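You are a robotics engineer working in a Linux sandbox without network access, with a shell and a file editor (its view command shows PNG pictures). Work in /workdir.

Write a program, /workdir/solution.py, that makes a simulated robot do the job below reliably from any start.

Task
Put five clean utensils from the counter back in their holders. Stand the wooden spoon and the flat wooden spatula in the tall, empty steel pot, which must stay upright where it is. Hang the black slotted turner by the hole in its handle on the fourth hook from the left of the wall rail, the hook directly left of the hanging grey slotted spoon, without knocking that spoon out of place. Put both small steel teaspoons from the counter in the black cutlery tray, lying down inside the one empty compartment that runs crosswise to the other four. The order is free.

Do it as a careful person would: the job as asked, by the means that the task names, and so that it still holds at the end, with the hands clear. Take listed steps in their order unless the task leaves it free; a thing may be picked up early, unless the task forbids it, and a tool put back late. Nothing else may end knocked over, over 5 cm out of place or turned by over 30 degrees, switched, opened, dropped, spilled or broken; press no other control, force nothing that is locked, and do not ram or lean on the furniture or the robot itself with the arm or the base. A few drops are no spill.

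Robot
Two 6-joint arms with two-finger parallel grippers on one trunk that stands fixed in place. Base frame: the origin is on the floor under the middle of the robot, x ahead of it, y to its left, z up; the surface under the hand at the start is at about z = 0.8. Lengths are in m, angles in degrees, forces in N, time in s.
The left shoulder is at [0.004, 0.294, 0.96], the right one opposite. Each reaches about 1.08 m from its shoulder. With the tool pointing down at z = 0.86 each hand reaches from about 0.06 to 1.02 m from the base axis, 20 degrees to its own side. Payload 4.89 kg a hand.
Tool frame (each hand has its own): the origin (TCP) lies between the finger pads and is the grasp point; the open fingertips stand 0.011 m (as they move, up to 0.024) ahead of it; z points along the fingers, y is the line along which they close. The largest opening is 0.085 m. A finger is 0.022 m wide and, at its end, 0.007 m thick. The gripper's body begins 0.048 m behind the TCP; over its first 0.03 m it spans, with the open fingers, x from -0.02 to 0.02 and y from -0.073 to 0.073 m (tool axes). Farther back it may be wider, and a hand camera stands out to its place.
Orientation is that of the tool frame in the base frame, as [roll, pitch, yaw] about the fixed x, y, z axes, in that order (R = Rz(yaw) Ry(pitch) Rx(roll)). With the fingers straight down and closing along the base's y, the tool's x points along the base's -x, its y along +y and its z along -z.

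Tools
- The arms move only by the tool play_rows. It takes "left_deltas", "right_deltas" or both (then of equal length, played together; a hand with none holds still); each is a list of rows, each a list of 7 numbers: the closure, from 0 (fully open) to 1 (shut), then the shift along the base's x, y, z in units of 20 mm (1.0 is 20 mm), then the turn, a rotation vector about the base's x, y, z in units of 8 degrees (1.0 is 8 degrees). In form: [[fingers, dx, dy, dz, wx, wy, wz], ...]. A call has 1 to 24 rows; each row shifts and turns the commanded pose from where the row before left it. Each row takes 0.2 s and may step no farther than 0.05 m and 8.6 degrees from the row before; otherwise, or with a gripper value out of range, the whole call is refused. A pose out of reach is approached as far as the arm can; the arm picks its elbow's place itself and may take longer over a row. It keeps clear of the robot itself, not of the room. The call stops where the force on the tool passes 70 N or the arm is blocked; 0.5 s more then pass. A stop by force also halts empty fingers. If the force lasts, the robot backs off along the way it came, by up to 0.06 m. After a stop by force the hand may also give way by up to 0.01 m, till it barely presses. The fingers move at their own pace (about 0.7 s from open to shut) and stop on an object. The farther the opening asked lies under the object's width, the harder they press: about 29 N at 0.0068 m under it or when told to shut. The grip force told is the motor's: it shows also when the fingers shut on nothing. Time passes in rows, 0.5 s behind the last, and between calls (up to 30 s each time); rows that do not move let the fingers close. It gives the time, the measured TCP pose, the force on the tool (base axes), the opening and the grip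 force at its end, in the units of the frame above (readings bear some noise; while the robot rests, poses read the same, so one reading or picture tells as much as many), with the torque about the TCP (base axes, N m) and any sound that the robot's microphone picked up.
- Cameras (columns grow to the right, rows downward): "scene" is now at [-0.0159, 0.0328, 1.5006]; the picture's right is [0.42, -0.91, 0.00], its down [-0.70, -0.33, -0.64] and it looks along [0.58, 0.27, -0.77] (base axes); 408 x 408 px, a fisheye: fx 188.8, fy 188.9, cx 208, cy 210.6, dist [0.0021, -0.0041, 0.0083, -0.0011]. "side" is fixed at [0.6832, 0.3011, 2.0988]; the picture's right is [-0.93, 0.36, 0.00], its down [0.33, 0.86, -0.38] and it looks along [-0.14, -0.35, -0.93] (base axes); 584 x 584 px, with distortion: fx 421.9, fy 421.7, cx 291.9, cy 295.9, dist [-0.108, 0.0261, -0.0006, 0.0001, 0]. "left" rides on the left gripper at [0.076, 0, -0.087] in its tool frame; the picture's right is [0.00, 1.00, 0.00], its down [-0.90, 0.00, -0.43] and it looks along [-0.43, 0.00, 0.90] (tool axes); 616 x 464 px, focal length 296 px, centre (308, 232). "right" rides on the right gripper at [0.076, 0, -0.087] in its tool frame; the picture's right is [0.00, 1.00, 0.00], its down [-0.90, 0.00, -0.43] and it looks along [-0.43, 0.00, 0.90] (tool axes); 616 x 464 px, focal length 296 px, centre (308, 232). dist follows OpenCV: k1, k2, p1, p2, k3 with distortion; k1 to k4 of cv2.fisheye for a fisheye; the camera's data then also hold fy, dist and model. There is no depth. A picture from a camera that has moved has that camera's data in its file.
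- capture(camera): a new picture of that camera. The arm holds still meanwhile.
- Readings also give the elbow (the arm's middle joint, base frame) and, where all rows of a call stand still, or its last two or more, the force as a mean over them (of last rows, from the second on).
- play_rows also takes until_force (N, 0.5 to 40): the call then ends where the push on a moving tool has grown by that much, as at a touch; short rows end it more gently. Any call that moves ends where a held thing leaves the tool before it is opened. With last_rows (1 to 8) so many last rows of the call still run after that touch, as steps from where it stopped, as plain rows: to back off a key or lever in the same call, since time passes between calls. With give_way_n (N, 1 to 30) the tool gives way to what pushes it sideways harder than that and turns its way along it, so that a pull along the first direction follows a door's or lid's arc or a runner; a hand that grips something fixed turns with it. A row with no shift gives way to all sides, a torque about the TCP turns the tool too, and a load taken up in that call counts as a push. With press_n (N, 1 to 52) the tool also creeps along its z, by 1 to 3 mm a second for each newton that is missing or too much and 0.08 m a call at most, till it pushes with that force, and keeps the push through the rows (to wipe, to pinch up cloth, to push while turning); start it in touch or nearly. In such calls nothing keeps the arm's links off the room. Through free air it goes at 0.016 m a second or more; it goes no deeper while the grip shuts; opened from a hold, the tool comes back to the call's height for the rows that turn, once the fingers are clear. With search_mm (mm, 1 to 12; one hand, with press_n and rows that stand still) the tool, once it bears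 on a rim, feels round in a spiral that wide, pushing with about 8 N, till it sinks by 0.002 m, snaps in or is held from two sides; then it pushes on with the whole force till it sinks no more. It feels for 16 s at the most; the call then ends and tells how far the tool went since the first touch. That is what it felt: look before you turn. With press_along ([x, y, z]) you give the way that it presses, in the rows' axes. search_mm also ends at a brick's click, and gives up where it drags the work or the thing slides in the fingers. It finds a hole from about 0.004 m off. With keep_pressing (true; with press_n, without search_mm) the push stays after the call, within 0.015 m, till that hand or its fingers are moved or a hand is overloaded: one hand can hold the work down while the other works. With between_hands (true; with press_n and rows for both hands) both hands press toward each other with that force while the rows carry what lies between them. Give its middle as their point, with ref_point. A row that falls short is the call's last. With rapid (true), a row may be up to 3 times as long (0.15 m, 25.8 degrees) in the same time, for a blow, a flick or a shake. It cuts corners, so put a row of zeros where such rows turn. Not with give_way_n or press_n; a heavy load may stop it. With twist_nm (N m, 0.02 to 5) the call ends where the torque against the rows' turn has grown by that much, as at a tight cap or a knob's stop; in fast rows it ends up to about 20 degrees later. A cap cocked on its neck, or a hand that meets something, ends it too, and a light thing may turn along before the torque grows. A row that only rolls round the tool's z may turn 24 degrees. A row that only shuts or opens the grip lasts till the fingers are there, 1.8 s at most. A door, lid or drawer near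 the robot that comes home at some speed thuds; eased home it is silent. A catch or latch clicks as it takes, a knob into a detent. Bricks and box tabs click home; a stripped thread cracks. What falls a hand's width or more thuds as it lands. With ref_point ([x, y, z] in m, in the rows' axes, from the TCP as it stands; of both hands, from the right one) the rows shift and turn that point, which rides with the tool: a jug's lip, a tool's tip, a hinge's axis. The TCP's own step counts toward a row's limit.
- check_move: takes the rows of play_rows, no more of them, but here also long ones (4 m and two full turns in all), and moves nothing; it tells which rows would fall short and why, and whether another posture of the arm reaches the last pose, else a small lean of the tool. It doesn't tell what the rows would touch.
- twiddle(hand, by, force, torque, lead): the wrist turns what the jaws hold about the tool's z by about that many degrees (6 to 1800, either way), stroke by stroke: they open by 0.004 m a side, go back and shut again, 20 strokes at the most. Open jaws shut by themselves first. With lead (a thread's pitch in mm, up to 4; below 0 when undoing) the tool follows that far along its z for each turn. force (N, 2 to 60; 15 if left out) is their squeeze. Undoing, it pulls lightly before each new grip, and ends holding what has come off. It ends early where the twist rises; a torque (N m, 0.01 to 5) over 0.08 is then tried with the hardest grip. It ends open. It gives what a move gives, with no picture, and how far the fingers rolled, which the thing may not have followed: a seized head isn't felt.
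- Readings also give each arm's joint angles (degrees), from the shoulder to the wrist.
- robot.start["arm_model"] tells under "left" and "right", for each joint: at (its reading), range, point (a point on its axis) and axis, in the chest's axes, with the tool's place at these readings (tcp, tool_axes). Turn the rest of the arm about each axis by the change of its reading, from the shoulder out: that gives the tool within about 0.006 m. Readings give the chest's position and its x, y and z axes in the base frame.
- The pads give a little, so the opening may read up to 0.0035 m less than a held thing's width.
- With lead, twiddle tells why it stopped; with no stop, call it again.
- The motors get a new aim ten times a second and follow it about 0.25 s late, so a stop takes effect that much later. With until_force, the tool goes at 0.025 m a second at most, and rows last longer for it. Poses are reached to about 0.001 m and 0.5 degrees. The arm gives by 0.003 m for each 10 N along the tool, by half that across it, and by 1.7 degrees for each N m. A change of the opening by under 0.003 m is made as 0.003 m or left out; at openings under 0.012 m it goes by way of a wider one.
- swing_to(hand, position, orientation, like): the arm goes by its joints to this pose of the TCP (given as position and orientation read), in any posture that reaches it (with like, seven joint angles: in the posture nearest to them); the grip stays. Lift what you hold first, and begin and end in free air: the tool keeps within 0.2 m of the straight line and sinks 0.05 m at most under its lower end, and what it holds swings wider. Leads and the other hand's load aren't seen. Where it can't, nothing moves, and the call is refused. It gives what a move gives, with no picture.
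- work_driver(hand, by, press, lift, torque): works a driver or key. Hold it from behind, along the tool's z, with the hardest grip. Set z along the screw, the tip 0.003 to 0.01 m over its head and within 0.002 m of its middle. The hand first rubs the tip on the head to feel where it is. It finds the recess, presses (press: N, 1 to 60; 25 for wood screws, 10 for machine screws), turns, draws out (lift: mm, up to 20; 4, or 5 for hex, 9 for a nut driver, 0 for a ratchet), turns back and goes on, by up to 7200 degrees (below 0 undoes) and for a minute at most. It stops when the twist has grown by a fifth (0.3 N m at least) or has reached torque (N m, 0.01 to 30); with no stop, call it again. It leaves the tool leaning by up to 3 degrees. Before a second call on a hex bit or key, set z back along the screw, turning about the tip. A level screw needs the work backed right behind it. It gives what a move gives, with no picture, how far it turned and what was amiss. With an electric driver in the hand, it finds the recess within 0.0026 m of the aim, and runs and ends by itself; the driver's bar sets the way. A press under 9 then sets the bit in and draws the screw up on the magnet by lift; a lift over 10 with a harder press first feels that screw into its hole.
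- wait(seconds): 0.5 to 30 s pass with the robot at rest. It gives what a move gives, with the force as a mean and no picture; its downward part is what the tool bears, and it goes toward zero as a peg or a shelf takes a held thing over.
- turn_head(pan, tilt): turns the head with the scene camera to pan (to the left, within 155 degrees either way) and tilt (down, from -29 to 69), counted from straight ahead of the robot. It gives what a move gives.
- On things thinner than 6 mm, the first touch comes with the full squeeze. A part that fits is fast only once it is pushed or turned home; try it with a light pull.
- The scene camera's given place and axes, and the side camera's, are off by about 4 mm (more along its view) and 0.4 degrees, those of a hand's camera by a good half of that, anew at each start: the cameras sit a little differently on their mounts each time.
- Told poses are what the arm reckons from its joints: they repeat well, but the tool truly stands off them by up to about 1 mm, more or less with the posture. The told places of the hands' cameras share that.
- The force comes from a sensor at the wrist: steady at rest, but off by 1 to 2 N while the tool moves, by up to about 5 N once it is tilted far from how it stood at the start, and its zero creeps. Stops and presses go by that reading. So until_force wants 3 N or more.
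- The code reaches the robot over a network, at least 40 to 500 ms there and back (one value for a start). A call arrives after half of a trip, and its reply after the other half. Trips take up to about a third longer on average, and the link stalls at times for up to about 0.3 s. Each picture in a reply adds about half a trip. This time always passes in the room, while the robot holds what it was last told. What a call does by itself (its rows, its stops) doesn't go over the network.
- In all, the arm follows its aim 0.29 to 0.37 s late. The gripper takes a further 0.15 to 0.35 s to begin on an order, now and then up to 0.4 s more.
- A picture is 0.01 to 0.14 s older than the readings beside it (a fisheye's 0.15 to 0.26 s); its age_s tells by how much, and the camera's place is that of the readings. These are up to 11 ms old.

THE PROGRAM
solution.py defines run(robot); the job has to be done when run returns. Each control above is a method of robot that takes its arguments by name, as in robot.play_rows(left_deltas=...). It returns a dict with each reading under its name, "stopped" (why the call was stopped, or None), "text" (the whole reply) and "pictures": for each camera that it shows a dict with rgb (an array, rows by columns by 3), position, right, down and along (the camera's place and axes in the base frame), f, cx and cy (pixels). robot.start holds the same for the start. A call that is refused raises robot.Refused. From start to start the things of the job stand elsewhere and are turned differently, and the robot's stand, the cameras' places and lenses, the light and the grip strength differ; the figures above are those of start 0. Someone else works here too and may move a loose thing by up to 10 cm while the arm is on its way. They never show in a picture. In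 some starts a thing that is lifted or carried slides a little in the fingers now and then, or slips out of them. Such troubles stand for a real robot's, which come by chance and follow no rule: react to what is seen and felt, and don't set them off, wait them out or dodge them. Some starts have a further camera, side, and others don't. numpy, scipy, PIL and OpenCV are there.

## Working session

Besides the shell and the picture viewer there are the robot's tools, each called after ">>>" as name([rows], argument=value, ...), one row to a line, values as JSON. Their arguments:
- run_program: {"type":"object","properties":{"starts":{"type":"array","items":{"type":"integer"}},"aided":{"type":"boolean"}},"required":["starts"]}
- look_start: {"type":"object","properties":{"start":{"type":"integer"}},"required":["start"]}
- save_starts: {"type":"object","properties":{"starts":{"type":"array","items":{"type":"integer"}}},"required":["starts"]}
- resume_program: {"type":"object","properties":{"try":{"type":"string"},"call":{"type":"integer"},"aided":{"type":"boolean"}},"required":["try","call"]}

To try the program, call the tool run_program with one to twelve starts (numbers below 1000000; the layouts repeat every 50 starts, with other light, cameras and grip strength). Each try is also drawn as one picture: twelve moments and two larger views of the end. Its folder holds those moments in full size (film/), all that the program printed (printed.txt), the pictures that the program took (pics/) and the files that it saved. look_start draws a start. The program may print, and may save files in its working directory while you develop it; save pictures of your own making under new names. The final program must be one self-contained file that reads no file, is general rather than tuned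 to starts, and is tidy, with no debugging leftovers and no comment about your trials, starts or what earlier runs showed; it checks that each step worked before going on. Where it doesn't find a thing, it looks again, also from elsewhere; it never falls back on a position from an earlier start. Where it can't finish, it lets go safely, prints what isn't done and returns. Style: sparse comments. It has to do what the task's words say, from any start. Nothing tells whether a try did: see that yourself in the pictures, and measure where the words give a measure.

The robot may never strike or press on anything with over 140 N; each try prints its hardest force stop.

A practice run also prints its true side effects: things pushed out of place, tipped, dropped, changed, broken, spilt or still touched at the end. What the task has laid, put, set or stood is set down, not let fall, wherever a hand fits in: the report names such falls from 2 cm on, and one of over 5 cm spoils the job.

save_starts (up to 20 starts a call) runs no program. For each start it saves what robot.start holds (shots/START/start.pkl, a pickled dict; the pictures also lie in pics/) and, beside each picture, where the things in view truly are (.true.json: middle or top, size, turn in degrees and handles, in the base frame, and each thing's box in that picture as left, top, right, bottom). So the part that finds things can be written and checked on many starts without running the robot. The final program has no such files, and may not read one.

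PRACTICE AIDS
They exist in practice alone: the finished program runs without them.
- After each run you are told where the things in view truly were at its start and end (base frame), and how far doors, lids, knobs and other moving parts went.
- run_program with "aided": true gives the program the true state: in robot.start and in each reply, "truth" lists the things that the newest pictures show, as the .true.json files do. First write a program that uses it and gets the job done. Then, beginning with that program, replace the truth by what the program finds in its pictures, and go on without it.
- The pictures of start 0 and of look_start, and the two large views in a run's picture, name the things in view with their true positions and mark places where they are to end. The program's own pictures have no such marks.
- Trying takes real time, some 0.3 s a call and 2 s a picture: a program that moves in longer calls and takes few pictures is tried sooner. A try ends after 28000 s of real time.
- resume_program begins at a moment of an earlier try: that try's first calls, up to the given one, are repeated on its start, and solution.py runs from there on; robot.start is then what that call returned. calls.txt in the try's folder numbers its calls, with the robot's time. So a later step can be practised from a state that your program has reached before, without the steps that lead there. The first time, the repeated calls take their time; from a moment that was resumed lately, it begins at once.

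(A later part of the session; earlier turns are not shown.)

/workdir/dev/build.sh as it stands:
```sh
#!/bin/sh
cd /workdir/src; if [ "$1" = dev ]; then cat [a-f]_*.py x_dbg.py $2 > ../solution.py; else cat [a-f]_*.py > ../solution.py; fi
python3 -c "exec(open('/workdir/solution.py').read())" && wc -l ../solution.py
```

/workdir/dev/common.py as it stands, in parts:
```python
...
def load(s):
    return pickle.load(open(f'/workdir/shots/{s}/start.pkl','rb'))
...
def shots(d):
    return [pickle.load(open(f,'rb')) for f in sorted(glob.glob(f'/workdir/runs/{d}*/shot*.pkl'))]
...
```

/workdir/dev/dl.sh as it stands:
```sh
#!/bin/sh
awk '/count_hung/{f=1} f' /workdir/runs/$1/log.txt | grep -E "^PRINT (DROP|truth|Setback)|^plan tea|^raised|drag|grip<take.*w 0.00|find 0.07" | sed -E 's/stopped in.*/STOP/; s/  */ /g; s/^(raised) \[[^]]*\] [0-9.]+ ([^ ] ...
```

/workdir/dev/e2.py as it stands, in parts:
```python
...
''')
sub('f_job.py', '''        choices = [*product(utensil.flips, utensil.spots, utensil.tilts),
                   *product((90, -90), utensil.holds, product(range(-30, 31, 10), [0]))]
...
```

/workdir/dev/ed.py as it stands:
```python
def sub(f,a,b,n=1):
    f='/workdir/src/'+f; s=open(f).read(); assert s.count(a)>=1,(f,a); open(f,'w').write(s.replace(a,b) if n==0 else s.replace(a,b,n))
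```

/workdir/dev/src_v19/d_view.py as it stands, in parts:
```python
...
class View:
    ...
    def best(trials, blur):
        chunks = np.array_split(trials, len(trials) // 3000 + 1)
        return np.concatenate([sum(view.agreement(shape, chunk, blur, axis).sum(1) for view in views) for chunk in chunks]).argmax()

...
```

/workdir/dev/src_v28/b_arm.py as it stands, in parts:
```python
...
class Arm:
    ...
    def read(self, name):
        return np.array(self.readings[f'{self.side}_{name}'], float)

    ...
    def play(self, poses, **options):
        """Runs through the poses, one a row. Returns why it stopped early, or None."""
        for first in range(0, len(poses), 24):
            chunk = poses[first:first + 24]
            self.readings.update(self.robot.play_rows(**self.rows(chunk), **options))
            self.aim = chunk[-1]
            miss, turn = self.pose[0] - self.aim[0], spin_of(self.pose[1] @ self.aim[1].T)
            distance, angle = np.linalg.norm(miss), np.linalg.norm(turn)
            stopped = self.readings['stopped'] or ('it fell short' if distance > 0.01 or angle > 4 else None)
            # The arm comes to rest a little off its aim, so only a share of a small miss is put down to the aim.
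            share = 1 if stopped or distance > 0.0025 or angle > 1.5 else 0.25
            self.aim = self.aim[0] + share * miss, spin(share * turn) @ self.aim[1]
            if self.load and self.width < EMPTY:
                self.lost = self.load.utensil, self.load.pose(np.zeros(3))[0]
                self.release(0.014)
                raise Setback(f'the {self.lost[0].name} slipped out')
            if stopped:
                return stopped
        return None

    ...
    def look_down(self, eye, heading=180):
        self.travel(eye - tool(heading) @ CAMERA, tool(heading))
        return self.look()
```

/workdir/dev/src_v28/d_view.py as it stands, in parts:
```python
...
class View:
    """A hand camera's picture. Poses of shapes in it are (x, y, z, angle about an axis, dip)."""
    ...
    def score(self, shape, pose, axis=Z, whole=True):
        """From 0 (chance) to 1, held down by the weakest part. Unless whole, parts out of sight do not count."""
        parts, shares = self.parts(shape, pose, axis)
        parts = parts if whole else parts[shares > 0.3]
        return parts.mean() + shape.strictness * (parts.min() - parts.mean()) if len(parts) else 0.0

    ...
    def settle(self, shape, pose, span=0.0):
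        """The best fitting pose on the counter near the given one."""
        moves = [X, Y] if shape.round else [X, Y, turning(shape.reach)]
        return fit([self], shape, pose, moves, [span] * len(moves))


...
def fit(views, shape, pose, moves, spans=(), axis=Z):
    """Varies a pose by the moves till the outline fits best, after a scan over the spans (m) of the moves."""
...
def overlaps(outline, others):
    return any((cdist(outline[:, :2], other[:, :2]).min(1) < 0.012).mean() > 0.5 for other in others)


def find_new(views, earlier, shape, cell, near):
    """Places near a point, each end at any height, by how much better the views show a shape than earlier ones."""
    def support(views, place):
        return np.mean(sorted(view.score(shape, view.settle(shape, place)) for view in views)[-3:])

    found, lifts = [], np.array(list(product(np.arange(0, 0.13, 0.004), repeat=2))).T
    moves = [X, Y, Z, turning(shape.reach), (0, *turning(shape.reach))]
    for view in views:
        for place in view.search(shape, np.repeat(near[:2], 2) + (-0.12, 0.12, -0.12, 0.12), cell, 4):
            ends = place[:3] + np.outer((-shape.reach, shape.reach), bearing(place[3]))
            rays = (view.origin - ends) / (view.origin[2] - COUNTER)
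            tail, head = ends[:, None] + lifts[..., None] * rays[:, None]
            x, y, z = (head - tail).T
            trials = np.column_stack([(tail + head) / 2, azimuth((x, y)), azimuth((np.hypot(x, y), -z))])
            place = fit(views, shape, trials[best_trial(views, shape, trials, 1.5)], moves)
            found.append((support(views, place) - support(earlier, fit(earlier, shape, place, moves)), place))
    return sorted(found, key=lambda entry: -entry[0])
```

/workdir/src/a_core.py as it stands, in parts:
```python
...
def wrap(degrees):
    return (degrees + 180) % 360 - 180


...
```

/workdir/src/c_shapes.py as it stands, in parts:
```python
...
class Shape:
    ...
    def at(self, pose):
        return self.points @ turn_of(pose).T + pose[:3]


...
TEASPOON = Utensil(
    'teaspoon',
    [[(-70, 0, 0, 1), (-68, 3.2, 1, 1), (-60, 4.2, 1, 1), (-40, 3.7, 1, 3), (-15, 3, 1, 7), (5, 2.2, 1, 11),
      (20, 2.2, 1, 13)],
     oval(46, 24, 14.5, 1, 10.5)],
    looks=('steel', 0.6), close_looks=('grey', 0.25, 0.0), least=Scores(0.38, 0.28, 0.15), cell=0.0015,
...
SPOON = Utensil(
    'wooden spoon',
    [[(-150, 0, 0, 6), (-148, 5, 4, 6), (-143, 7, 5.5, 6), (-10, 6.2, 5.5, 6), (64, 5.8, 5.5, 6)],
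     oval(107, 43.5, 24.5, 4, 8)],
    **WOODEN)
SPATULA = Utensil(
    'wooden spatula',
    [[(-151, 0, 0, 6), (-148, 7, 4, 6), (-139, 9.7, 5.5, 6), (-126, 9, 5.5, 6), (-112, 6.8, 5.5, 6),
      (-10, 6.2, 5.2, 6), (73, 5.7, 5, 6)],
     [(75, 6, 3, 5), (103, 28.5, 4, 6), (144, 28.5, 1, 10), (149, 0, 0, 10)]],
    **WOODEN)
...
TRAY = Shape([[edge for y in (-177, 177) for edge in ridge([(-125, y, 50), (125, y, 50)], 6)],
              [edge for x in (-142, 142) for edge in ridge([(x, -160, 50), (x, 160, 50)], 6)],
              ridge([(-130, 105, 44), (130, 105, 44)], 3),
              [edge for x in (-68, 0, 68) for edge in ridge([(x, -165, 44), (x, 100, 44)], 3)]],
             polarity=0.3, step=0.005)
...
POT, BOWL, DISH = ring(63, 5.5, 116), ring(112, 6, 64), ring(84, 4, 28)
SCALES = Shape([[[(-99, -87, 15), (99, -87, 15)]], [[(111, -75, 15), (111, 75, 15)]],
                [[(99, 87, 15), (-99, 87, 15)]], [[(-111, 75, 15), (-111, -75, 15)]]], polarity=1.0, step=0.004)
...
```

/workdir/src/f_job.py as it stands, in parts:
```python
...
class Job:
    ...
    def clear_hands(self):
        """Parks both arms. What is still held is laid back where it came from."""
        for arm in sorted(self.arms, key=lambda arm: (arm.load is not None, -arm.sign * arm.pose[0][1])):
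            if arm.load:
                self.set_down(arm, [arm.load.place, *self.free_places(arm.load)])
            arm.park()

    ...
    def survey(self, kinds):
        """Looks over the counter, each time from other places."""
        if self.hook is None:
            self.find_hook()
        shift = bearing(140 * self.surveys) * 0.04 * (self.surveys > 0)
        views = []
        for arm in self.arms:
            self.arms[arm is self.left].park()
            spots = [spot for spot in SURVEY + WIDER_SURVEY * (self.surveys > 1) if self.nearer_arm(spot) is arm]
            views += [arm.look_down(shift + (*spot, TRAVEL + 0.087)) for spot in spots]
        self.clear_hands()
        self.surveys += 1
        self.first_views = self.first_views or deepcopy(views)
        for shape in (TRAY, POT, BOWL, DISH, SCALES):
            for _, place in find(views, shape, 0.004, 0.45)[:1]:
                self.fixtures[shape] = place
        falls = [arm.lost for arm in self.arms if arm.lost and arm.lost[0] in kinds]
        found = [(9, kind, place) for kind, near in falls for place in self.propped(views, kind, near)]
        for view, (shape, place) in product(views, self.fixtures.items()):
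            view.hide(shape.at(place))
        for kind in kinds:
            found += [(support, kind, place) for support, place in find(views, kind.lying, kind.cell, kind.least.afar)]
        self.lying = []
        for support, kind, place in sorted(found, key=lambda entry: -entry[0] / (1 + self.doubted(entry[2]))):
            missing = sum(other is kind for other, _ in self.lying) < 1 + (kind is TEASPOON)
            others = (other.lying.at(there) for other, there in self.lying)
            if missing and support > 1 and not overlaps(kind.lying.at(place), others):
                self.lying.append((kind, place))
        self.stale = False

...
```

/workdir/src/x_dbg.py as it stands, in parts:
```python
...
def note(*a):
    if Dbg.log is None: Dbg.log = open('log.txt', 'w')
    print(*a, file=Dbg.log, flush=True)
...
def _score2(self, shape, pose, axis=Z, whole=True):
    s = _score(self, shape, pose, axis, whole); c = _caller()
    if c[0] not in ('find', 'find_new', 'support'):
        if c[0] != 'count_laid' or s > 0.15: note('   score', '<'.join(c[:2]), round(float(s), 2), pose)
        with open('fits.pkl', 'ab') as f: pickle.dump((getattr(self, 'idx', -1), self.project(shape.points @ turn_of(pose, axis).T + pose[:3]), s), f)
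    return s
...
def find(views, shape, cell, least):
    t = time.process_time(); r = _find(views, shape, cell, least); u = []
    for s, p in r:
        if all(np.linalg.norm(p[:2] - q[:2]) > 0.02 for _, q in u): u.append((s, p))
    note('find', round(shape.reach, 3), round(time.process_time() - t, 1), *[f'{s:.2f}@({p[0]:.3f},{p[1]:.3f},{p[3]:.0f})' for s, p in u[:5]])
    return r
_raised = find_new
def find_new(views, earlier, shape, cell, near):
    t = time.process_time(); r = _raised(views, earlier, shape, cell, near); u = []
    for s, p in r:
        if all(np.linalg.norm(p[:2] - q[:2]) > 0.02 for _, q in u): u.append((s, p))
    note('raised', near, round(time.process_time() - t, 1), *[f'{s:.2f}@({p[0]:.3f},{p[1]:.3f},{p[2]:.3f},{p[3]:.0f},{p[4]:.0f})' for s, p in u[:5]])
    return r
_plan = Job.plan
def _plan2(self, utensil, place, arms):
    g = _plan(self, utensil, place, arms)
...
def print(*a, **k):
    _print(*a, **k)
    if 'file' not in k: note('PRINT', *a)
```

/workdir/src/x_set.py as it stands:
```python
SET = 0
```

```bash
cd /workdir; grep -E "^PRINT|^plan tea|drag<|^find 0.07|^raised" runs/034_start44/log.txt | sed -E 's/stopped in.*/STOP/; s/  */ /g' | grep -v "shift\|move<put\|grip<put" | cut -c1-150; grep -n "^shot" runs/034_start44/log.txt | tail -20 | tr '\n' ' '
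```

```text
find 0.07 5.1 3.72@(0.546,0.079,181) 3.45@(0.678,-0.181,270) 0.80@(0.602,-0.007,1)
PRINT at [ 0.546 0.0789 0.8 181.4869]
plan teaspoon [ 0.546 0.0789 0.8 181.4869 0. ] left False 0 -0.01 (0, 0) 0 room 8.0 7.9
plan teaspoon [ 0.5492 0.0792 0.8 180.3929 0. ] left False 0 -0.01 (0, 0) 0 room 8.0 7.9
PRINT RESULT 0
PRINT PUT [ 0.6012 0.1666 0.8 -190. ] True 90 0.04807802942056398 (-30, 0) 0 0.008
find 0.07 4.5 3.65@(0.598,0.165,172) 2.89@(0.678,-0.180,270) 0.51@(0.235,-0.173,265)
PRINT at [ 0.5984 0.1647 0.8 172.293 ]
plan teaspoon [ 0.5984 0.1647 0.8 172.293 0. ] left True -90 0.04807802942056398 (15, 0) 0 room 7.4 -5.6
plan teaspoon [ 0.5981 0.1653 0.8 171.7518 0. ] left True -90 0.04807802942056398 (30, 0) 0 room 8.0 -5.8
328 l drag<take [0.5302 0.1182 0.8296] err [ 0.5 0.9 -0.5] F [0.7 3.8 6.7] w 0.0 j7 -64.5 
PRINT Setback: room had to be made first at the teaspoon
find 0.07 5.7 4.01@(0.579,0.119,173) 3.78@(0.678,-0.181,270) 0.87@(0.661,0.111,355) 0.66@(0.666,-0.363,186) 0.48@(0.307,0.195,274)
PRINT at [ 0.5786 0.1194 0.8 172.608 ]
plan teaspoon [ 0.5786 0.1194 0.8 172.608 0. ] left False 0 -0.01 (0, -6) 0 room 5.7 3.2
plan teaspoon [ 0.5808 0.1198 0.8 171.124 0. ] left False 0 -0.01 (0, -12) 0 room 8.0 3.1
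PRINT RESULT 1
PRINT PUT [ 0.5963 -0.1504 0.8 90. ] True 90 -0.01 (0, 0) -0.006 0.00513825401197109
find 0.07 5.7 4.10@(0.679,-0.182,270) 0.91@(0.598,-0.152,98) 0.57@(0.387,0.185,274)
PRINT at [ 0.6788 -0.1816 0.8 270.3852]
plan teaspoon [ 0.6788 -0.1816 0.8 270.3852 0. ] right False 0 -0.01 (0, 0) 0 room 8.0 7.6
plan teaspoon [ 0.6788 -0.1816 0.8 270.3852 0. ] right False 0 -0.01 (0, 0) 0 room 8.0 7.6
PRINT RESULT 0
PRINT PUT [ 0.5489 0.1945 0.8 -40. ] True -90 0.04807802942056398 (-30, 0) 0 0.007017225702318275
find 0.07 6.3 3.72@(0.544,0.192,319) 0.96@(0.600,-0.145,98) 0.70@(0.249,0.229,88) 0.64@(0.822,-0.359,-2) 0.62@(0.381,-0.526,88)
PRINT at [ 0.5445 0.1918 0.8 319.4506]
plan teaspoon [ 0.5445 0.1918 0.8 319.4506 0. ] left False 0 -0.019 (45, 0) 0 room 8.0 0.1
plan teaspoon [ 0.546 0.1943 0.8 319.8408 0. ] left False 0 -0.019 (45, 0) 0 room 6.7 -1.1
PRINT RESULT 0
PRINT PUT [ 0.5183 -0.0364 0.8 180. ] True -90 -0.01 (0, 0) -0.006 0.005720227323104337
find 0.07 6.0 0.67@(0.536,-0.043,359) 0.60@(0.669,-0.363,186) 0.59@(0.771,-0.357,180) 0.49@(0.246,0.150,92)
PRINT at [ 0.3703 0.1182 0.8 270.2566]
PRINT Setback: no teaspoon is in sight
find 0.07 5.3 0.78@(0.598,-0.152,98) 0.55@(0.244,0.150,273) 0.55@(0.246,0.058,91) 0.49@(0.524,-0.041,167)
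PRINT at [ 0.3683 0.1188 0.8 270.1434]
PRINT Setback: no teaspoon is in sight
find 0.07 6.9 1.28@(0.600,-0.145,98) 0.74@(0.852,-0.358,359) 0.65@(0.770,-0.358,181) 0.64@(0.666,-0.364,186) 0.54@(0.376,-0.499,90)
PRINT at [ 0.5999 -0.1455 0.8 98.2741]
plan teaspoon [ 0.5999 -0.1455 0.8 98.2741 0. ] right True 90 -0.019 (0, 0) -0.006 room 7.6 -2.4
plan teaspoon [ 0.6007 -0.1505 0.8 94.6056 0. ] right True 90 -0.01 (0, 0) -0.006 room 8.0 -1.6
933 r drag<take [ 0.6577 -0.1556 0.8339] err [-0.1 0.7 -0.6] F [-2.6 0. 8. ] w 0.0 j7 7.3 
PRINT Setback: room had to be made first at the teaspoon
find 0.07 5.9 4.11@(0.651,-0.146,86) 0.89@(0.523,-0.044,170)
PRINT at [ 0.6507 -0.146 0.8 86.0625]
plan teaspoon [ 0.6507 -0.146 0.8 86.0625 0. ] right False 0 -0.01 (0, 0) 0 room 8.0 7.5
plan teaspoon [ 0.6502 -0.147 0.8 86.5253 0. ] right False 0 -0.01 (0, 0) 0 room 8.0 7.5
PRINT Setback: the teaspoon slipped out
raised [ 0.6501 -0.1469 0.9342] 18.0 0.42@(0.633,-0.229,0.800,87,1) 0.09@(0.702,-0.041,0.790,117,-2) 0.08@(0.526,-0.212,0.845,79,26) 0.08@(0.568,-0.22
find 0.07 5.2 2.57@(0.631,-0.228,87) 1.16@(0.629,-0.252,260) 0.63@(0.378,-0.504,92) 0.60@(0.380,-0.539,89) 0.57@(0.249,0.205,89)
PRINT at [ 0.6313 -0.2282 0.8 86.6624]
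plan teaspoon [ 0.6313 -0.2282 0.8 86.6624 0. ] right False 0 0.0 (0, 0) 0 room 6.2 5.2
plan teaspoon [ 0.6343 -0.2315 0.8 87.2118 0. ] right False 0 -0.01 (0, 0) 0 room 8.0 7.5
PRINT RESULT 4
PRINT PUT [ 0.5963 -0.1004 0.8 -90. ] True -90 -0.01 (0, 0) 0.006 0.005190226571254217
raised [ 0.6501 -0.1469 0.9342] 21.0 0.14@(0.598,-0.103,0.801,-97,-1) 0.10@(0.557,-0.261,0.797,92,-4) 0.06@(0.567,-0.218,0.801,-91,7) 0.06@(0.690,-0.0
find 0.07 5.8 0.74@(0.536,-0.044,358) 0.62@(0.771,-0.357,181) 0.60@(0.666,-0.363,187) 0.47@(0.247,0.045,270)
PRINT at [ 0.3683 0.1188 0.8 270.1295]
PRINT Setback: no teaspoon is in sight
raised [ 0.6501 -0.1469 0.9342] 20.3 0.17@(0.525,-0.043,0.799,168,2) 0.15@(0.632,0.065,0.864,124,-78) 0.12@(0.678,-0.025,0.811,-129,-14) 0.11@(0.597,-
find 0.07 5.3 0.70@(0.602,-0.081,84) 0.63@(0.522,-0.044,172)
PRINT at [ 0.3683 0.1185 0.8 270.1433]
PRINT Setback: no teaspoon is in sight
raised [ 0.6501 -0.1469 0.9342] 22.1 0.15@(0.525,-0.044,0.798,166,-0) 0.10@(0.593,-0.115,0.814,-102,-14) 0.09@(0.553,-0.256,0.805,97,-6) 0.07@(0.598,-
find 0.07 5.7 0.76@(0.846,-0.357,359) 0.64@(0.769,-0.358,181) 0.58@(0.601,-0.078,89) 0.57@(0.252,0.196,86)
PRINT at [ 0.3686 0.1189 0.8 270.0121]
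PRINT Setback: no teaspoon is in sight
raised [ 0.6501 -0.1469 0.9342] 19.5 0.16@(0.598,-0.103,0.801,-97,-1) 0.11@(0.601,-0.082,0.804,82,9) 0.07@(0.509,-0.238,0.873,91,19) 0.07@(0.550,-0.25
find 0.07 5.0 0.90@(0.522,-0.044,171) 0.69@(0.603,-0.082,83) 0.56@(0.667,-0.362,186)
PRINT at [ 0.3705 0.1183 0.8 270.3117]
PRINT Setback: no teaspoon is in sight
raised [ 0.6501 -0.1469 0.9342] 19.9 0.10@(0.542,-0.218,0.816,94,13) 0.10@(0.646,0.019,0.855,130,-6) 0.09@(0.706,-0.049,0.792,113,3) 0.07@(0.552,-0.26
find 0.07 5.4 0.64@(0.601,-0.075,89) 0.63@(0.249,0.221,89) 0.58@(0.251,0.245,86) 0.53@(0.559,-0.047,358) 0.49@(0.248,-0.282,84)
PRINT at [ 0.3684 0.119 0.8 270.1395]
PRINT Setback: no teaspoon is in sight
raised [ 0.6501 -0.1469 0.9342] 20.6 0.16@(0.524,-0.043,0.799,167,0) 0.16@(0.598,-0.044,0.802,97,-9) 0.13@(0.557,-0.259,0.800,89,4) 0.12@(0.597,-0.105
find 0.07 5.7 0.72@(0.660,-0.358,182) 0.61@(0.761,-0.358,181) 0.56@(0.602,-0.083,83) 0.53@(0.246,-0.130,86)
PRINT at [ 0.3707 0.1176 0.8 270.1315]
PRINT Setback: no teaspoon is in sight
raised [ 0.6501 -0.1469 0.9342] 20.7 0.12@(0.598,-0.079,0.807,85,9) 0.12@(0.598,-0.104,0.803,-96,1) 0.06@(0.668,0.052,0.864,130,-22) 0.04@(0.639,0.029
find 0.07 6.4 0.92@(0.600,-0.097,85) 0.52@(0.519,-0.043,171) 0.49@(0.669,-0.361,185)
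PRINT at [ 0.3703 0.1183 0.8 270.3084]
PRINT Setback: no teaspoon is in sight
raised [ 0.6501 -0.1469 0.9342] 21.7 0.27@(0.524,-0.044,0.798,166,1) 0.12@(0.603,-0.022,0.800,91,-0) 0.09@(0.559,-0.211,0.807,102,-3) 0.09@(0.555,-0.0
find 0.07 5.6 0.70@(0.830,-0.357,360) 0.62@(0.748,-0.358,181) 0.61@(0.249,0.201,90) 0.59@(0.769,-0.357,181) 0.59@(0.381,-0.544,89)
PRINT at [ 0.3709 0.1179 0.8 270.25 ]
PRINT Setback: no teaspoon is in sight
PRINT RESULT FAIL
724:shot 156 survey right 726:shot 157 survey right 728:shot 158 survey right 730:shot 159 survey right 744:shot 160 survey left 746:shot 161 survey left 748:shot 162 survey left 750:shot 163 survey left 753:shot 164 survey right 755:shot 165 survey right 757:shot 166 survey right 759:shot 167 survey right 773:shot 168 survey left 775:shot 169 survey left 777:shot 170 survey left 779:shot 171 survey left 782:shot 172 survey right 784:shot 173 survey right 786:shot 174 survey right 788:shot 175 survey right 
```

```bash
cd /workdir/dev; python3 fs.py 034_start44 160,161,162,163,164,165,166,167 4 0.75
```

```text
(no output)
```

View /workdir/view/a.png

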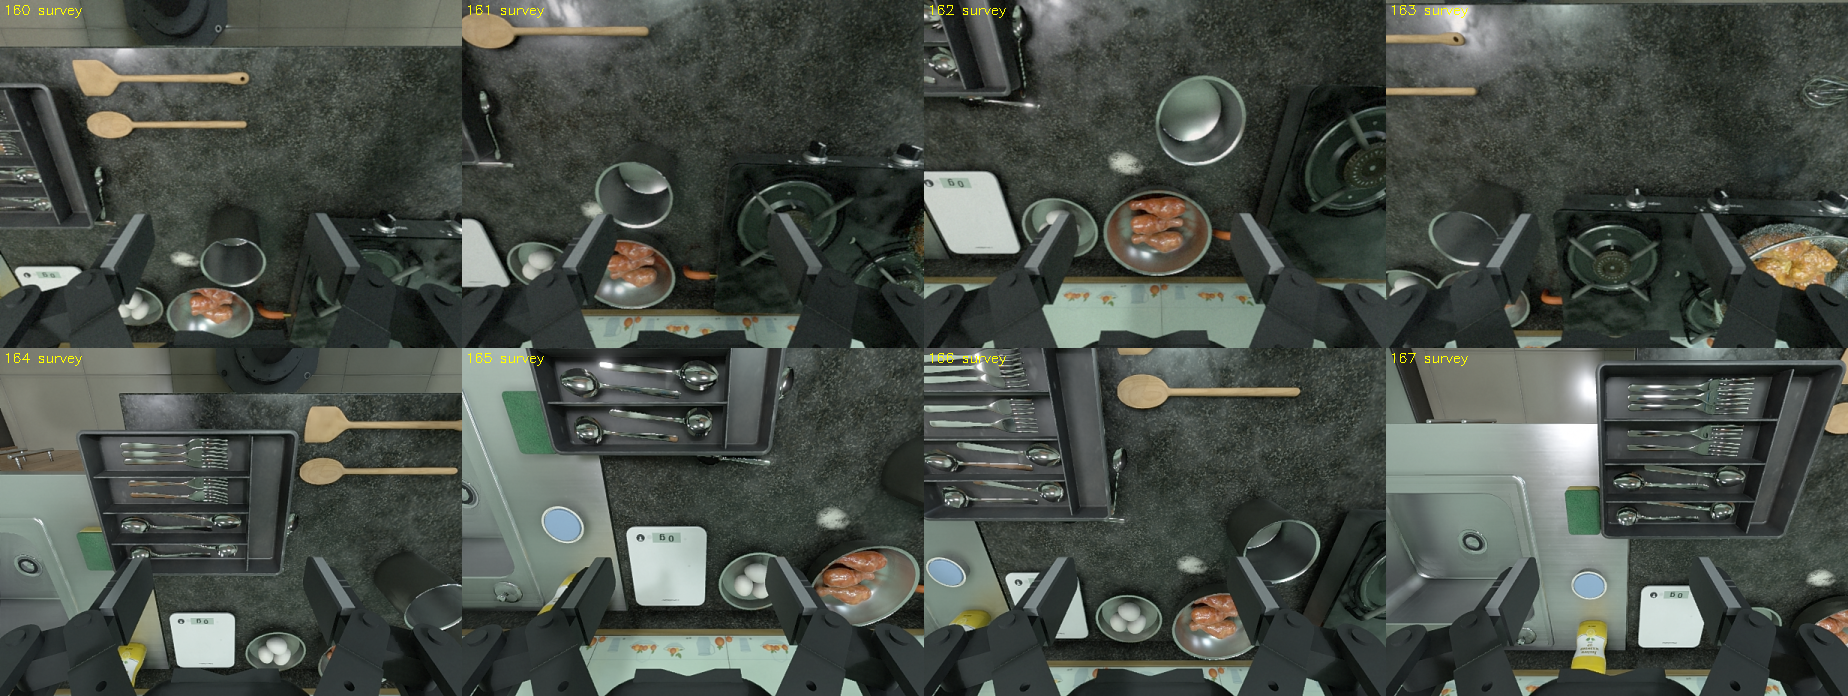

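```bash
cd /workdir; grep -n "PRINT PUT" runs/034_start44/log.txt | tail -1; awk '/PRINT PUT/{n++} n==5' runs/034_start44/log.txt | head -5 | cut -c1-100; grep -nE " 11[0-9][0-9]\.[0-9] s" runs/034_start44/calls.txt | sed -n '1,40p' | cut -d: -f2 | tr '\n' ';' | sed 's/play_rows/p/g'; grep "score confirm" runs/034_start44/log.txt | cut -c1-90
cat > src/x_close.py <<'E'

def run(robot):
    job = Job(robot); job.clear_hands(); job.survey([TEASPOON])
    tray = job.fixtures[TRAY]; print(tray)
    for h in (0.28, 0.2):
        for dx, dy in [(0.17, 0.13), (0.19, 0.06), (0.19, -0.06), (0.2, 0.2), (0.09, 0.22), (0.02, 0.22), (0.05, 0.26)]:
            eye = tray[:3] + (dx, dy, h)
            job.right.look_down(eye)
    job.clear_hands()
E
dev/build.sh dev x_close.py
```

```text
566:PRINT PUT [  0.5963  -0.1004   0.8    -90.    ] True -90 -0.01 (0, 0) 0.006 0.005190226571254217
PRINT PUT [  0.5963  -0.1004   0.8    -90.    ] True -90 -0.01 (0, 0) 0.006 0.005190226571254217
1177 r move<park [ 0.6021 -0.0907  0.9505] err [ 0.1 -0.4  0.7] F [0.4 1.5 0.5] w 0.0 j7 19.2  
1182 r move<park [ 0.3799 -0.58    1.1397] err [-0.1  0.  -0.3] F [0.2 1.2 0.3] w 0.0853 j7 -48.5  
1185 l move<survey [0.376  0.1747 1.1404] err [-0.6  0.4  0.4] F [-1.1  1.1 -0.6] w 0.0853 j7 18.3  
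shot 112 survey left
400 1101.2 s p;401 1106.0 s p;402 1106.5 s capture;403 1109.9 s p;404 1112.1 s p;405 1113.7 s p;406 1115.7 s p;407 1118.4 s p;408 1124.2 s p;409 1130.0 s p;410 1132.5 s p;411 1138.3 s p;412 1143.5 s p;413 1145.3 s p;414 1148.2 s p;415 1153.2 s p;416 1154.4 s check_move;417 1159.3 s p;418 1161.5 s p;419 1164.2 s p;420 1167.8 s p;421 1172.2 s p;422 1173.8 s p;423 1176.7 s p;424 1181.5 s p;425 1185.0 s p;426 1185.4 s capture;427 1188.1 s p;428 1188.5 s capture;429 1191.2 s p;430 1191.7 s capture;431 1195.1 s p;432 1195.6 s capture;433 1198.0 s p;   score confirm<take 0.64 [  0.5864  -0.01     0.8    180.0703   0.    ]
   score confirm<take 0.59 [  0.5864  -0.0097   0.8    179.8853   0.    ]
   score confirm<take 0.66 [  0.5492   0.0792   0.8    180.3929   0.    ]
   score confirm<take 0.61 [  0.5492   0.0794   0.8    180.3929   0.    ]
   score confirm<take 0.53 [  0.5981   0.1653   0.8    171.7518   0.    ]
   score confirm<take 0.58 [  0.5808   0.1198   0.8    171.124    0.    ]
   score confirm<take 0.57 [  0.5808   0.12     0.8    171.6376   0.    ]
   score confirm<take 0.61 [  0.6788  -0.1816   0.8    270.3852   0.    ]
   score confirm<take 0.56 [  0.6791  -0.1816   0.8    270.8979   0.    ]
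   score confirm<take 0.69 [  0.546    0.1943   0.8    319.8408   0.    ]
   score confirm<take 0.59 [  0.5459   0.1941   0.8    320.6961   0.    ]
   score confirm<take 0.62 [ 0.6007 -0.1505  0.8    94.6056  0.    ]
   score confirm<take 0.68 [ 0.6502 -0.147   0.8    86.5253  0.    ]
   score confirm<take 0.57 [ 0.6504 -0.147   0.8    85.6714  0.    ]
   score confirm<take 0.73 [ 0.6343 -0.2315  0.8    87.2118  0.    ]
   score confirm<take 0.57 [ 0.634  -0.2315  0.8    87.8282  0.    ]
1181 ../solution.py
```

>>> resume_program(try="034_start44", call=424, aided=true)

```text
start 44: the program ran to its end; ended at 1305 s after 48 calls; force stops 0; side effects: none; picture: runs/035_start44/film.png
truly, at the start (base frame, m): wooden spoon middle [0.37, 0.12, 0.808], turned -90.0 degrees; oil pot top [0.616, 0.244, 0.804], turned -130.0 degrees; wooden spatula middle [0.29, 0.12, 0.806], turned -90.0 degrees; turner middle [0.59, -0.01, 0.81], turned -180.0 degrees; fourth utensil rail hook top [0.937, -0.057, 1.405], turned -90.0 degrees; teaspoon middle [0.55, 0.08, 0.807], turned -180.0 degrees; cutlery tray top [0.44, -0.092, 0.804], turned 0.0 degrees; teaspoon middle [0.68, -0.18, 0.807], turned -90.0 degrees; slotted spoon middle [0.938, -0.15, 1.247], turned 173.0 degrees
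truly, at the end (base frame, m): wooden spoon middle [0.37, 0.12, 0.808], turned -90.0 degrees; oil pot top [0.616, 0.244, 0.804], turned -130.0 degrees; wooden spatula middle [0.29, 0.12, 0.806], turned -90.0 degrees; turner middle [0.939, -0.057, 1.246], turned -8.0 degrees; fourth utensil rail hook top [0.937, -0.057, 1.405], turned -90.0 degrees; teaspoon middle [0.599, -0.102, 0.807], turned -95.0 degrees; cutlery tray top [0.44, -0.092, 0.804], turned 0.0 degrees; teaspoon middle [0.524, -0.044, 0.807], turned 165.0 degrees; slotted spoon middle [0.938, -0.15, 1.247], turned 173.0 degrees; right burner knob middle [0.561, 0.557, 0.858], turned to -0.0 degrees (shut 0.0, open 170.0); middle burner knob middle [0.567, 0.72, 0.858], turned to -0.0 degrees (shut 0.0, open 170.0); fried drumstick middle [0.615, 0.788, 0.936], turned -90.0 degrees; pan support middle [0.682, 0.511, 0.912], turned -94.0 degrees; sponge middle [0.538, -0.445, 0.816]; fried thigh middle [0.665, 0.739, 0.938], turned -90.0 degrees; mesh colander middle [0.659, 0.798, 0.945], turned -90.0 degrees
truly, parts that move: right burner knob turns from 0 (shut) to 170 (open) degrees: -0 at the start, -0 to -0 on the way, -0 at the end; middle burner knob turns from 0 (shut) to 170 (open) degrees: -0 at the start, -0 to -0 on the way, -0 at the end; top right unit drawer slides from 0 (shut) to 595 (open) mm: 0 at the start, 0 to 0 on the way, 0 at the end; socket switch turns from -7 (shut) to 7 (open) degrees: -7 at the start, -7 to -7 on the way, -7 at the end; second socket switch turns from -7 (shut) to 7 (open) degrees: 7 at the start, 7 to 7 on the way, 7 at the end; kitchen scale tare button slides from 0 (shut) to 2 (open) mm: -0 at the start, -0 to -0 on the way, -0 at the end
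[  0.4381  -0.2306   0.8    360.1001   0.    ]
```

```bash
cd /workdir/dev; ls ../runs/035_start44/*.pkl | xargs -n1 basename | tr '\n' ' '; python3 fs.py 035_start44 8,9,10,11,12,13,14,15,16,17,18,19 4 0.75
cat > cl.py <<'E'
from common import *
exec(''.join(open(f).read() for f in sorted(glob.glob('/workdir/src/[a-f]_*.py'))))
np.set_printoptions(precision=3,suppress=True)
S=shots('035_start44'); tray=np.array([0.4381,-0.2306,.8,0.1,0])
T=[np.array([.599,-.102,.8,-95,0]),np.array([.524,-.044,.8,165,0])]
for i,p in enumerate(S):
    if i<2: continue
    v=View(p,Rotation.from_euler('xyz',p['read'][p['cam']+'_orientation'],degrees=True).as_matrix()@p['off'],.085); o=[]
    for hide in (0,1):
        if hide: v.hide(TRAY.at(tray))
        for sh in (TEASPOON.lying,TEASPOON.close):
            o.append(' '.join(f'{v.score(sh,v.settle(sh,t)):5.2f}' for t in T))
    print(i,v.origin,' | '.join(o))
E
python3 cl.py
```

```text
fits.pkl shot000_find_hook.pkl shot001_find_hook.pkl shot002_survey.pkl shot003_survey.pkl shot004_survey.pkl shot005_survey.pkl shot006_survey.pkl shot007_survey.pkl shot008_run.pkl shot009_run.pkl shot010_run.pkl shot011_run.pkl shot012_run.pkl shot013_run.pkl shot014_run.pkl shot015_run.pkl shot016_run.pkl shot017_run.pkl shot018_run.pkl shot019_run.pkl shot020_run.pkl shot021_run.pkl 2 [0.267 0.201 1.226]  0.37  0.32 |  0.40  0.60 |  0.00  0.32 |  0.21  0.60
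3 [0.416 0.3   1.226]  0.52  0.40 |  0.47  0.63 |  0.61  0.40 |  0.45  0.63
4 [0.536 0.14  1.226]  0.14  0.22 |  0.51  0.55 | -0.05  0.22 |  0.50  0.55
5 [ 0.268 -0.198  1.228]  0.40  0.47 |  0.50  0.44 |  0.03 -0.13 |  0.03  0.20
6 [ 0.518 -0.218  1.228]  0.11  0.17 |  0.52  0.22 | -0.22  0.11 |  0.53  0.18
7 [ 0.398 -0.009  1.228]  0.31  0.24 |  0.41  0.57 |  0.35  0.26 |  0.24  0.60
8 [ 0.607 -0.098  1.081]  0.25  0.13 |  0.60  0.24 |  0.17  0.14 |  0.60  0.25
9 [ 0.626 -0.168  1.082]  0.20  0.03 |  0.59  0.13 |  0.20  0.06 |  0.59  0.16
10 [ 0.626 -0.289  1.082]  0.25  0.09 |  0.53  0.19 |  0.25  0.09 |  0.53  0.20
11 [ 0.636 -0.028  1.081]  0.29  0.06 |  0.56  0.18 |  0.29  0.06 |  0.56  0.18
12 [ 0.525 -0.008  1.082]  0.07  0.09 |  0.40  0.46 | -0.21  0.09 |  0.49  0.46
13 [ 0.455 -0.008  1.081]  0.26  0.19 |  0.35  0.52 |  0.32  0.20 |  0.34  0.54
14 [0.486 0.032 1.081]  0.28  0.14 |  0.33  0.51 |  0.29  0.14 |  0.43  0.51
15 [ 0.605 -0.099  1.001]  0.13  0.03 |  0.51  0.09 |  0.13  0.06 |  0.51  0.10
16 [ 0.625 -0.169  1.001]  0.12  0.05 |  0.51  0.10 |  0.12  0.05 |  0.51  0.10
17 [ 0.626 -0.289  1.001]  0.01  0.00 |  0.19  0.00 |  0.01  0.00 |  0.19  0.00
18 [ 0.636 -0.028  1.001] -0.07  0.00 |  0.50  0.02 | -0.07  0.00 |  0.50  0.02
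19 [ 0.526 -0.009  1.001]  0.06 -0.01 |  0.28  0.42 |  0.25 -0.01 |  0.45  0.42
20 [ 0.455 -0.009  1.001] -0.09  0.14 |  0.14  0.48 |  0.09  0.14 |  0.25  0.48
21 [0.486 0.031 1.002]  0.27  0.07 |  0.28  0.51 |  0.43  0.07 |  0.44  0.51
```

View /workdir/view/a.png

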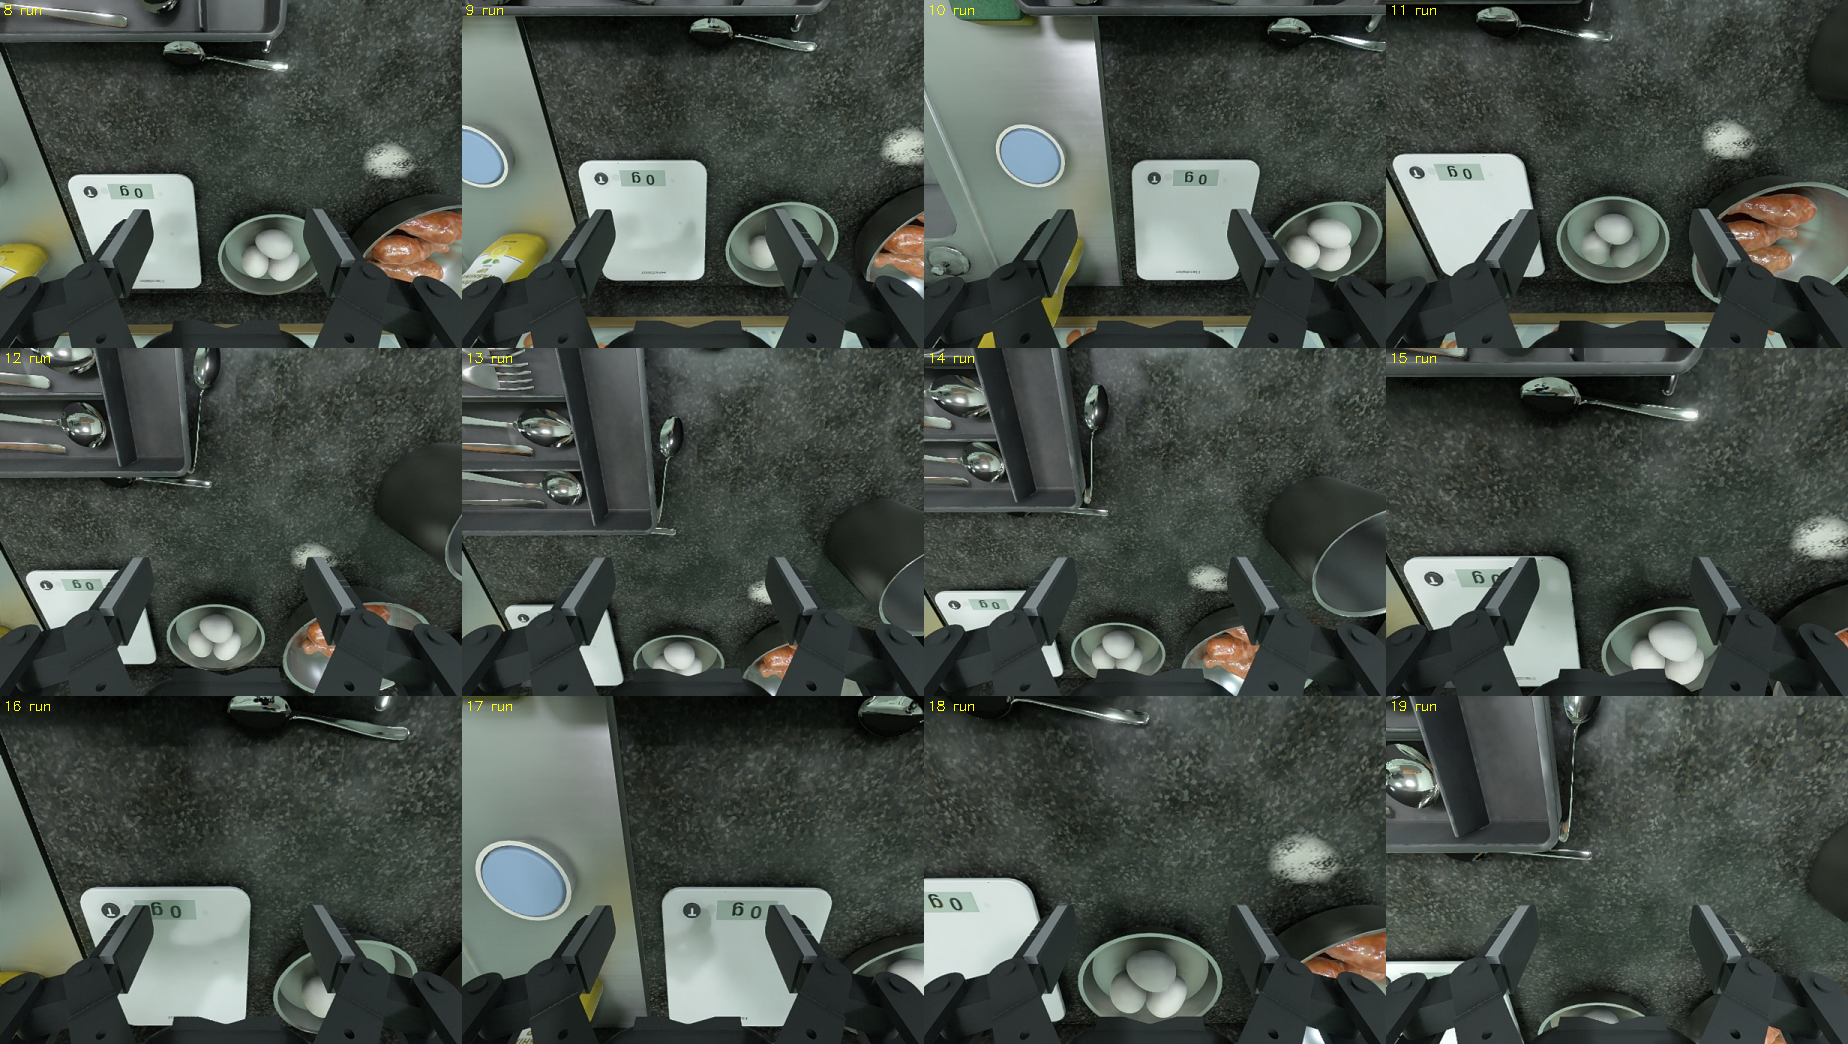

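```bash
cd /workdir/dev; nproc; cat > dim.py <<'E'
from common import *
import sys,itertools
from multiprocessing import Pool
exec(''.join(open(f).read() for f in sorted(glob.glob('/workdir/src/[a-f]_*.py'))))
cv2.setNumThreads(1)
def mk(p): return View(p,Rotation.from_euler('xyz',p['read'][p['cam']+'_orientation'],degrees=True).as_matrix()@p['off'],p['read'][p['cam']+'_gripper_width'])
def sets(run):
    fs=sorted(glob.glob(f'/workdir/runs/{run}/shot*.pkl')); out=[]; cur=[]; last=None
    for f in fs:
        if 'survey' not in f:
            if cur: out.append(cur); cur=[]
            continue
        cam=pickle.load(open(f,'rb'))['cam']
        if cur and last=='right' and cam=='left': out.append(cur); cur=[]
        cur.append(f); last=cam
    return out+[cur]*bool(cur)
def job(a):
    run,k,first,now=a; L=lambda fs:[pickle.load(open(f,'rb')) for f in fs]
    P=L(now); views=[mk(p) for p in P]; early=[mk(p) for p in L(first)]
    T={tuple(t['centre']):t for p in P for t in p['truth'] or [] if t['name']=='teaspoon'}
    fx={}
    for shape in (TRAY,POT,BOWL,DISH,SCALES):
        for _,place in find(views,shape,0.004,0.45)[:1]: fx[shape]=place
    for v,(s,pl) in product(views+early,fx.items()): v.hide(s.at(pl))
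    wood=[kind.lying.at(pl) for kind in (SPOON,SPATULA) for _,pl in find(views,kind.lying,kind.cell,kind.least.afar)[:1]]
    sh=TEASPOON.close; res=[]; seen=[]
    for sup,pl in find(views,sh,TEASPOON.cell,0.42):
        if overlaps(sh.at(pl),seen+wood): continue
        seen.append(sh.at(pl))
        sc=lambda vs,sh:np.array([v.score(sh,v.settle(sh,pl)) for v in vs])
        d=min([(np.linalg.norm(pl[:2]-c[:2])+abs(wrap(pl[3]-t['yaw']))/2000) for c,t in T.items()],default=1)
        res.append(dict(run=run,k=k,pl=pl,sup=sup,now=sc(views,sh),early=sc(early,sh),steel=sc(views,TEASPOON.lying),d=d,
                        parts=np.array([v.parts(sh,v.settle(sh,pl))[0] for v in views])))
    return run,k,list(T),res
if __name__=='__main__':
    jobs=[]
    for run in sys.argv[2:]:
        S=sets(run); jobs+=[(run,k,S[0],s) for k,s in enumerate(S) if k]
    print(len(jobs))
    with Pool(int(os.cpu_count())) as pool: R=pool.map(job,jobs,1)
    pickle.dump(R,open(sys.argv[1],'wb'))
E
for r in ../runs/0[12]*; do [ -f $r/log.txt ] && n=$(grep -c '^find 0.07' $r/log.txt) && [ $n -ge 5 ] && echo -n "$(basename $r):$n "; done; echo
OMP_NUM_THREADS=1 timeout 560 python3 dim.py d34.pkl 034_start44
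```

```text
2
014_start1:6 014_start4:6 014_start6:8 015_start14:7 019_start22:7 019_start29:7 020_start26:9 020_start30:9 021_start26:17 021_start30:12 023_start36:5 025_start37:5 027_start31:7 027_start36:7 027_start37:7 
17
```

```bash
cd /workdir/dev; cat > dshow.py <<'E'
import pickle,sys,numpy as np
for f in sys.argv[1:]:
  for run,k,T,res in pickle.load(open(f,'rb')):
    top=lambda s:np.sort(s)[-3:].mean()
    for r in res: r['nov']=top(r['now'])-top(r['early'])
    res.sort(key=lambda r:-r['nov'])
    st=lambda r:r['steel'].max()+np.maximum(r['steel']-.3,0).sum()
    print(run[:3]+run[9:],k,len(res),' '.join(f"{'T' if r['d']<.008 else 't' if r['d']<.13 else 'f'}{r['nov']:.2f}/{top(r['now']):.2f}/{st(r):.1f}" for r in res[:4]))
E
python3 dshow.py d34.pkl; (OMP_NUM_THREADS=1 timeout 3000 python3 dim.py dold.pkl 021_start26 021_start30 020_start26 020_start30 019_start22 019_start29 032_start44 014_start6 > dold.txt 2>&1 &)
```

```text
03444 1 4 T0.60/0.79/3.7 f0.01/0.38/0.2 f-0.00/0.40/0.2 T-0.04/0.81/2.9
03444 2 2 T0.64/0.75/4.1 T0.00/0.85/3.8
03444 3 2 T0.38/0.59/0.8 T-0.01/0.83/4.1
03444 4 4 T0.53/0.72/3.7 T0.29/0.58/1.0 f0.13/0.19/0.2 f0.03/0.33/0.2
03444 5 2 T0.35/0.62/0.7 f0.04/0.35/0.4
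03444 6 3 T0.26/0.55/0.5 T0.21/0.55/0.8 f-0.03/0.38/0.2
03444 7 4 T0.34/0.60/1.6 T0.31/0.60/0.4 f0.14/0.45/0.1 f0.12/0.44/0.1
03444 8 2 T0.65/0.77/4.1 T0.31/0.59/0.9
03444 9 4 T0.55/0.74/2.6 T0.29/0.58/0.4 f0.05/0.31/0.5 f0.03/0.39/0.1
03444 10 2 T0.29/0.59/0.7 T0.28/0.56/0.9
03444 11 3 T0.31/0.58/0.5 T0.22/0.51/0.4 f-0.02/0.39/0.1
03444 12 2 T0.28/0.56/0.3 T0.25/0.53/0.8
03444 13 2 T0.31/0.59/0.9 T0.24/0.52/0.6
03444 14 3 T0.22/0.50/0.8 f0.07/0.30/0.2 f-0.02/0.34/0.1
03444 15 2 T0.30/0.59/1.1 T0.29/0.57/0.6
03444 16 2 T0.20/0.49/0.4 t0.10/0.44/0.7
03444 17 2 T0.28/0.57/0.4 T0.22/0.51/0.7
```

```bash
cd /workdir/dev; for i in $(seq 56); do [ -f dold.pkl ] && break; sleep 10; done; cat dold.txt; ls dold.pkl
```

```text
74
multiprocessing.pool.RemoteTraceback: 
"""
Traceback (most recent call last):
  File "/workdir/dev/dim.py", line 20, in job
    T={tuple(t['centre']):t for p in P for t in p['truth'] or [] if t['name']=='teaspoon'}
                                                ~^^^^^^^^^
KeyError: 'truth'
"""

The above exception was the direct cause of the following exception:

Traceback (most recent call last):
  File "/workdir/dev/dim.py", line 40, in <module>
    with Pool(int(os.cpu_count())) as pool: R=pool.map(job,jobs,1)
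                                              ~~~~~~~~^^^^^^^^^^^^
KeyError: 'truth'ls: cannot access 'dold.pkl': No such file or directory
```

```bash
cd /workdir/dev; sed -i "s/p\['truth'\] or/p.get('truth') or/" dim.py; cat > e4.py <<'E'
from ed import sub
sub('d_view.py', '''def find_new(views, earlier, shape, cell, near):
    """Places near a point, each end at any height, by how much better the views show a shape than earlier ones."""
    def support(views, place):
        return np.mean(sorted(view.score(shape, view.settle(shape, place)) for view in views)[-3:])

''', '''def clearness(views, shape, place):
    """The mean score of the three views that show a shape best."""
    return np.mean(sorted(view.score(shape, view.settle(shape, place)) for view in views)[-3:])


def find_dim(views, earlier):
    """Places of teaspoons that mirror something dark, told from other edges by being new since the earlier views."""
    shape, found = TEASPOON.close, []
    for _, place in find(views, shape, TEASPOON.cell, 0.42):
        if not overlaps(shape.at(place), (shape.at(other) for _, other in found)):
            found.append((clearness(views, shape, place) - clearness(earlier, shape, place), place))
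    return [(novelty, place) for novelty, place in found if novelty > 0.18]


def find_new(views, earlier, shape, cell, near):
    """Places near a point, each end at any height, by how much better the views show a shape than earlier ones."""
''')
sub('d_view.py', '''            found.append((support(views, place) - support(earlier, fit(earlier, shape, place, moves)), place))
''', '''            before = clearness(earlier, shape, fit(earlier, shape, place, moves))
            found.append((clearness(views, shape, place) - before, place))
''')
sub('f_job.py', '''        for view, (shape, place) in product(views, self.fixtures.items()):
            view.hide(shape.at(place))
''', '''        earlier = deepcopy(self.first_views)
        for view, (shape, place) in product(views + earlier, self.fixtures.items()):
            view.hide(shape.at(place))
        if TEASPOON in kinds and self.surveys > 1:
            found += [(1 + novelty / 2, TEASPOON, place) for novelty, place in find_dim(views, earlier)]
''')
sub('x_dbg.py', "('find', 'find_new', 'support')", "('find', 'find_new', 'clearness')")
sub('x_dbg.py', "_plan = Job.plan\n", '''_dim = find_dim
def find_dim(views, earlier):
    r = _dim(views, earlier); note('dim', *[f'{s:.2f}@({p[0]:.3f},{p[1]:.3f},{p[3]:.0f})' for s, p in r]); return r
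_plan = Job.plan
''')
E
python3 e4.py; ./build.sh dev "x_tight.py x_set.py"; (OMP_NUM_THREADS=1 timeout 3000 python3 dim.py dold.pkl 021_start26 021_start30 020_start26 020_start30 019_start22 019_start29 032_start44 > dold.txt 2>&1 &)
```

```text
1226 ../solution.py
```

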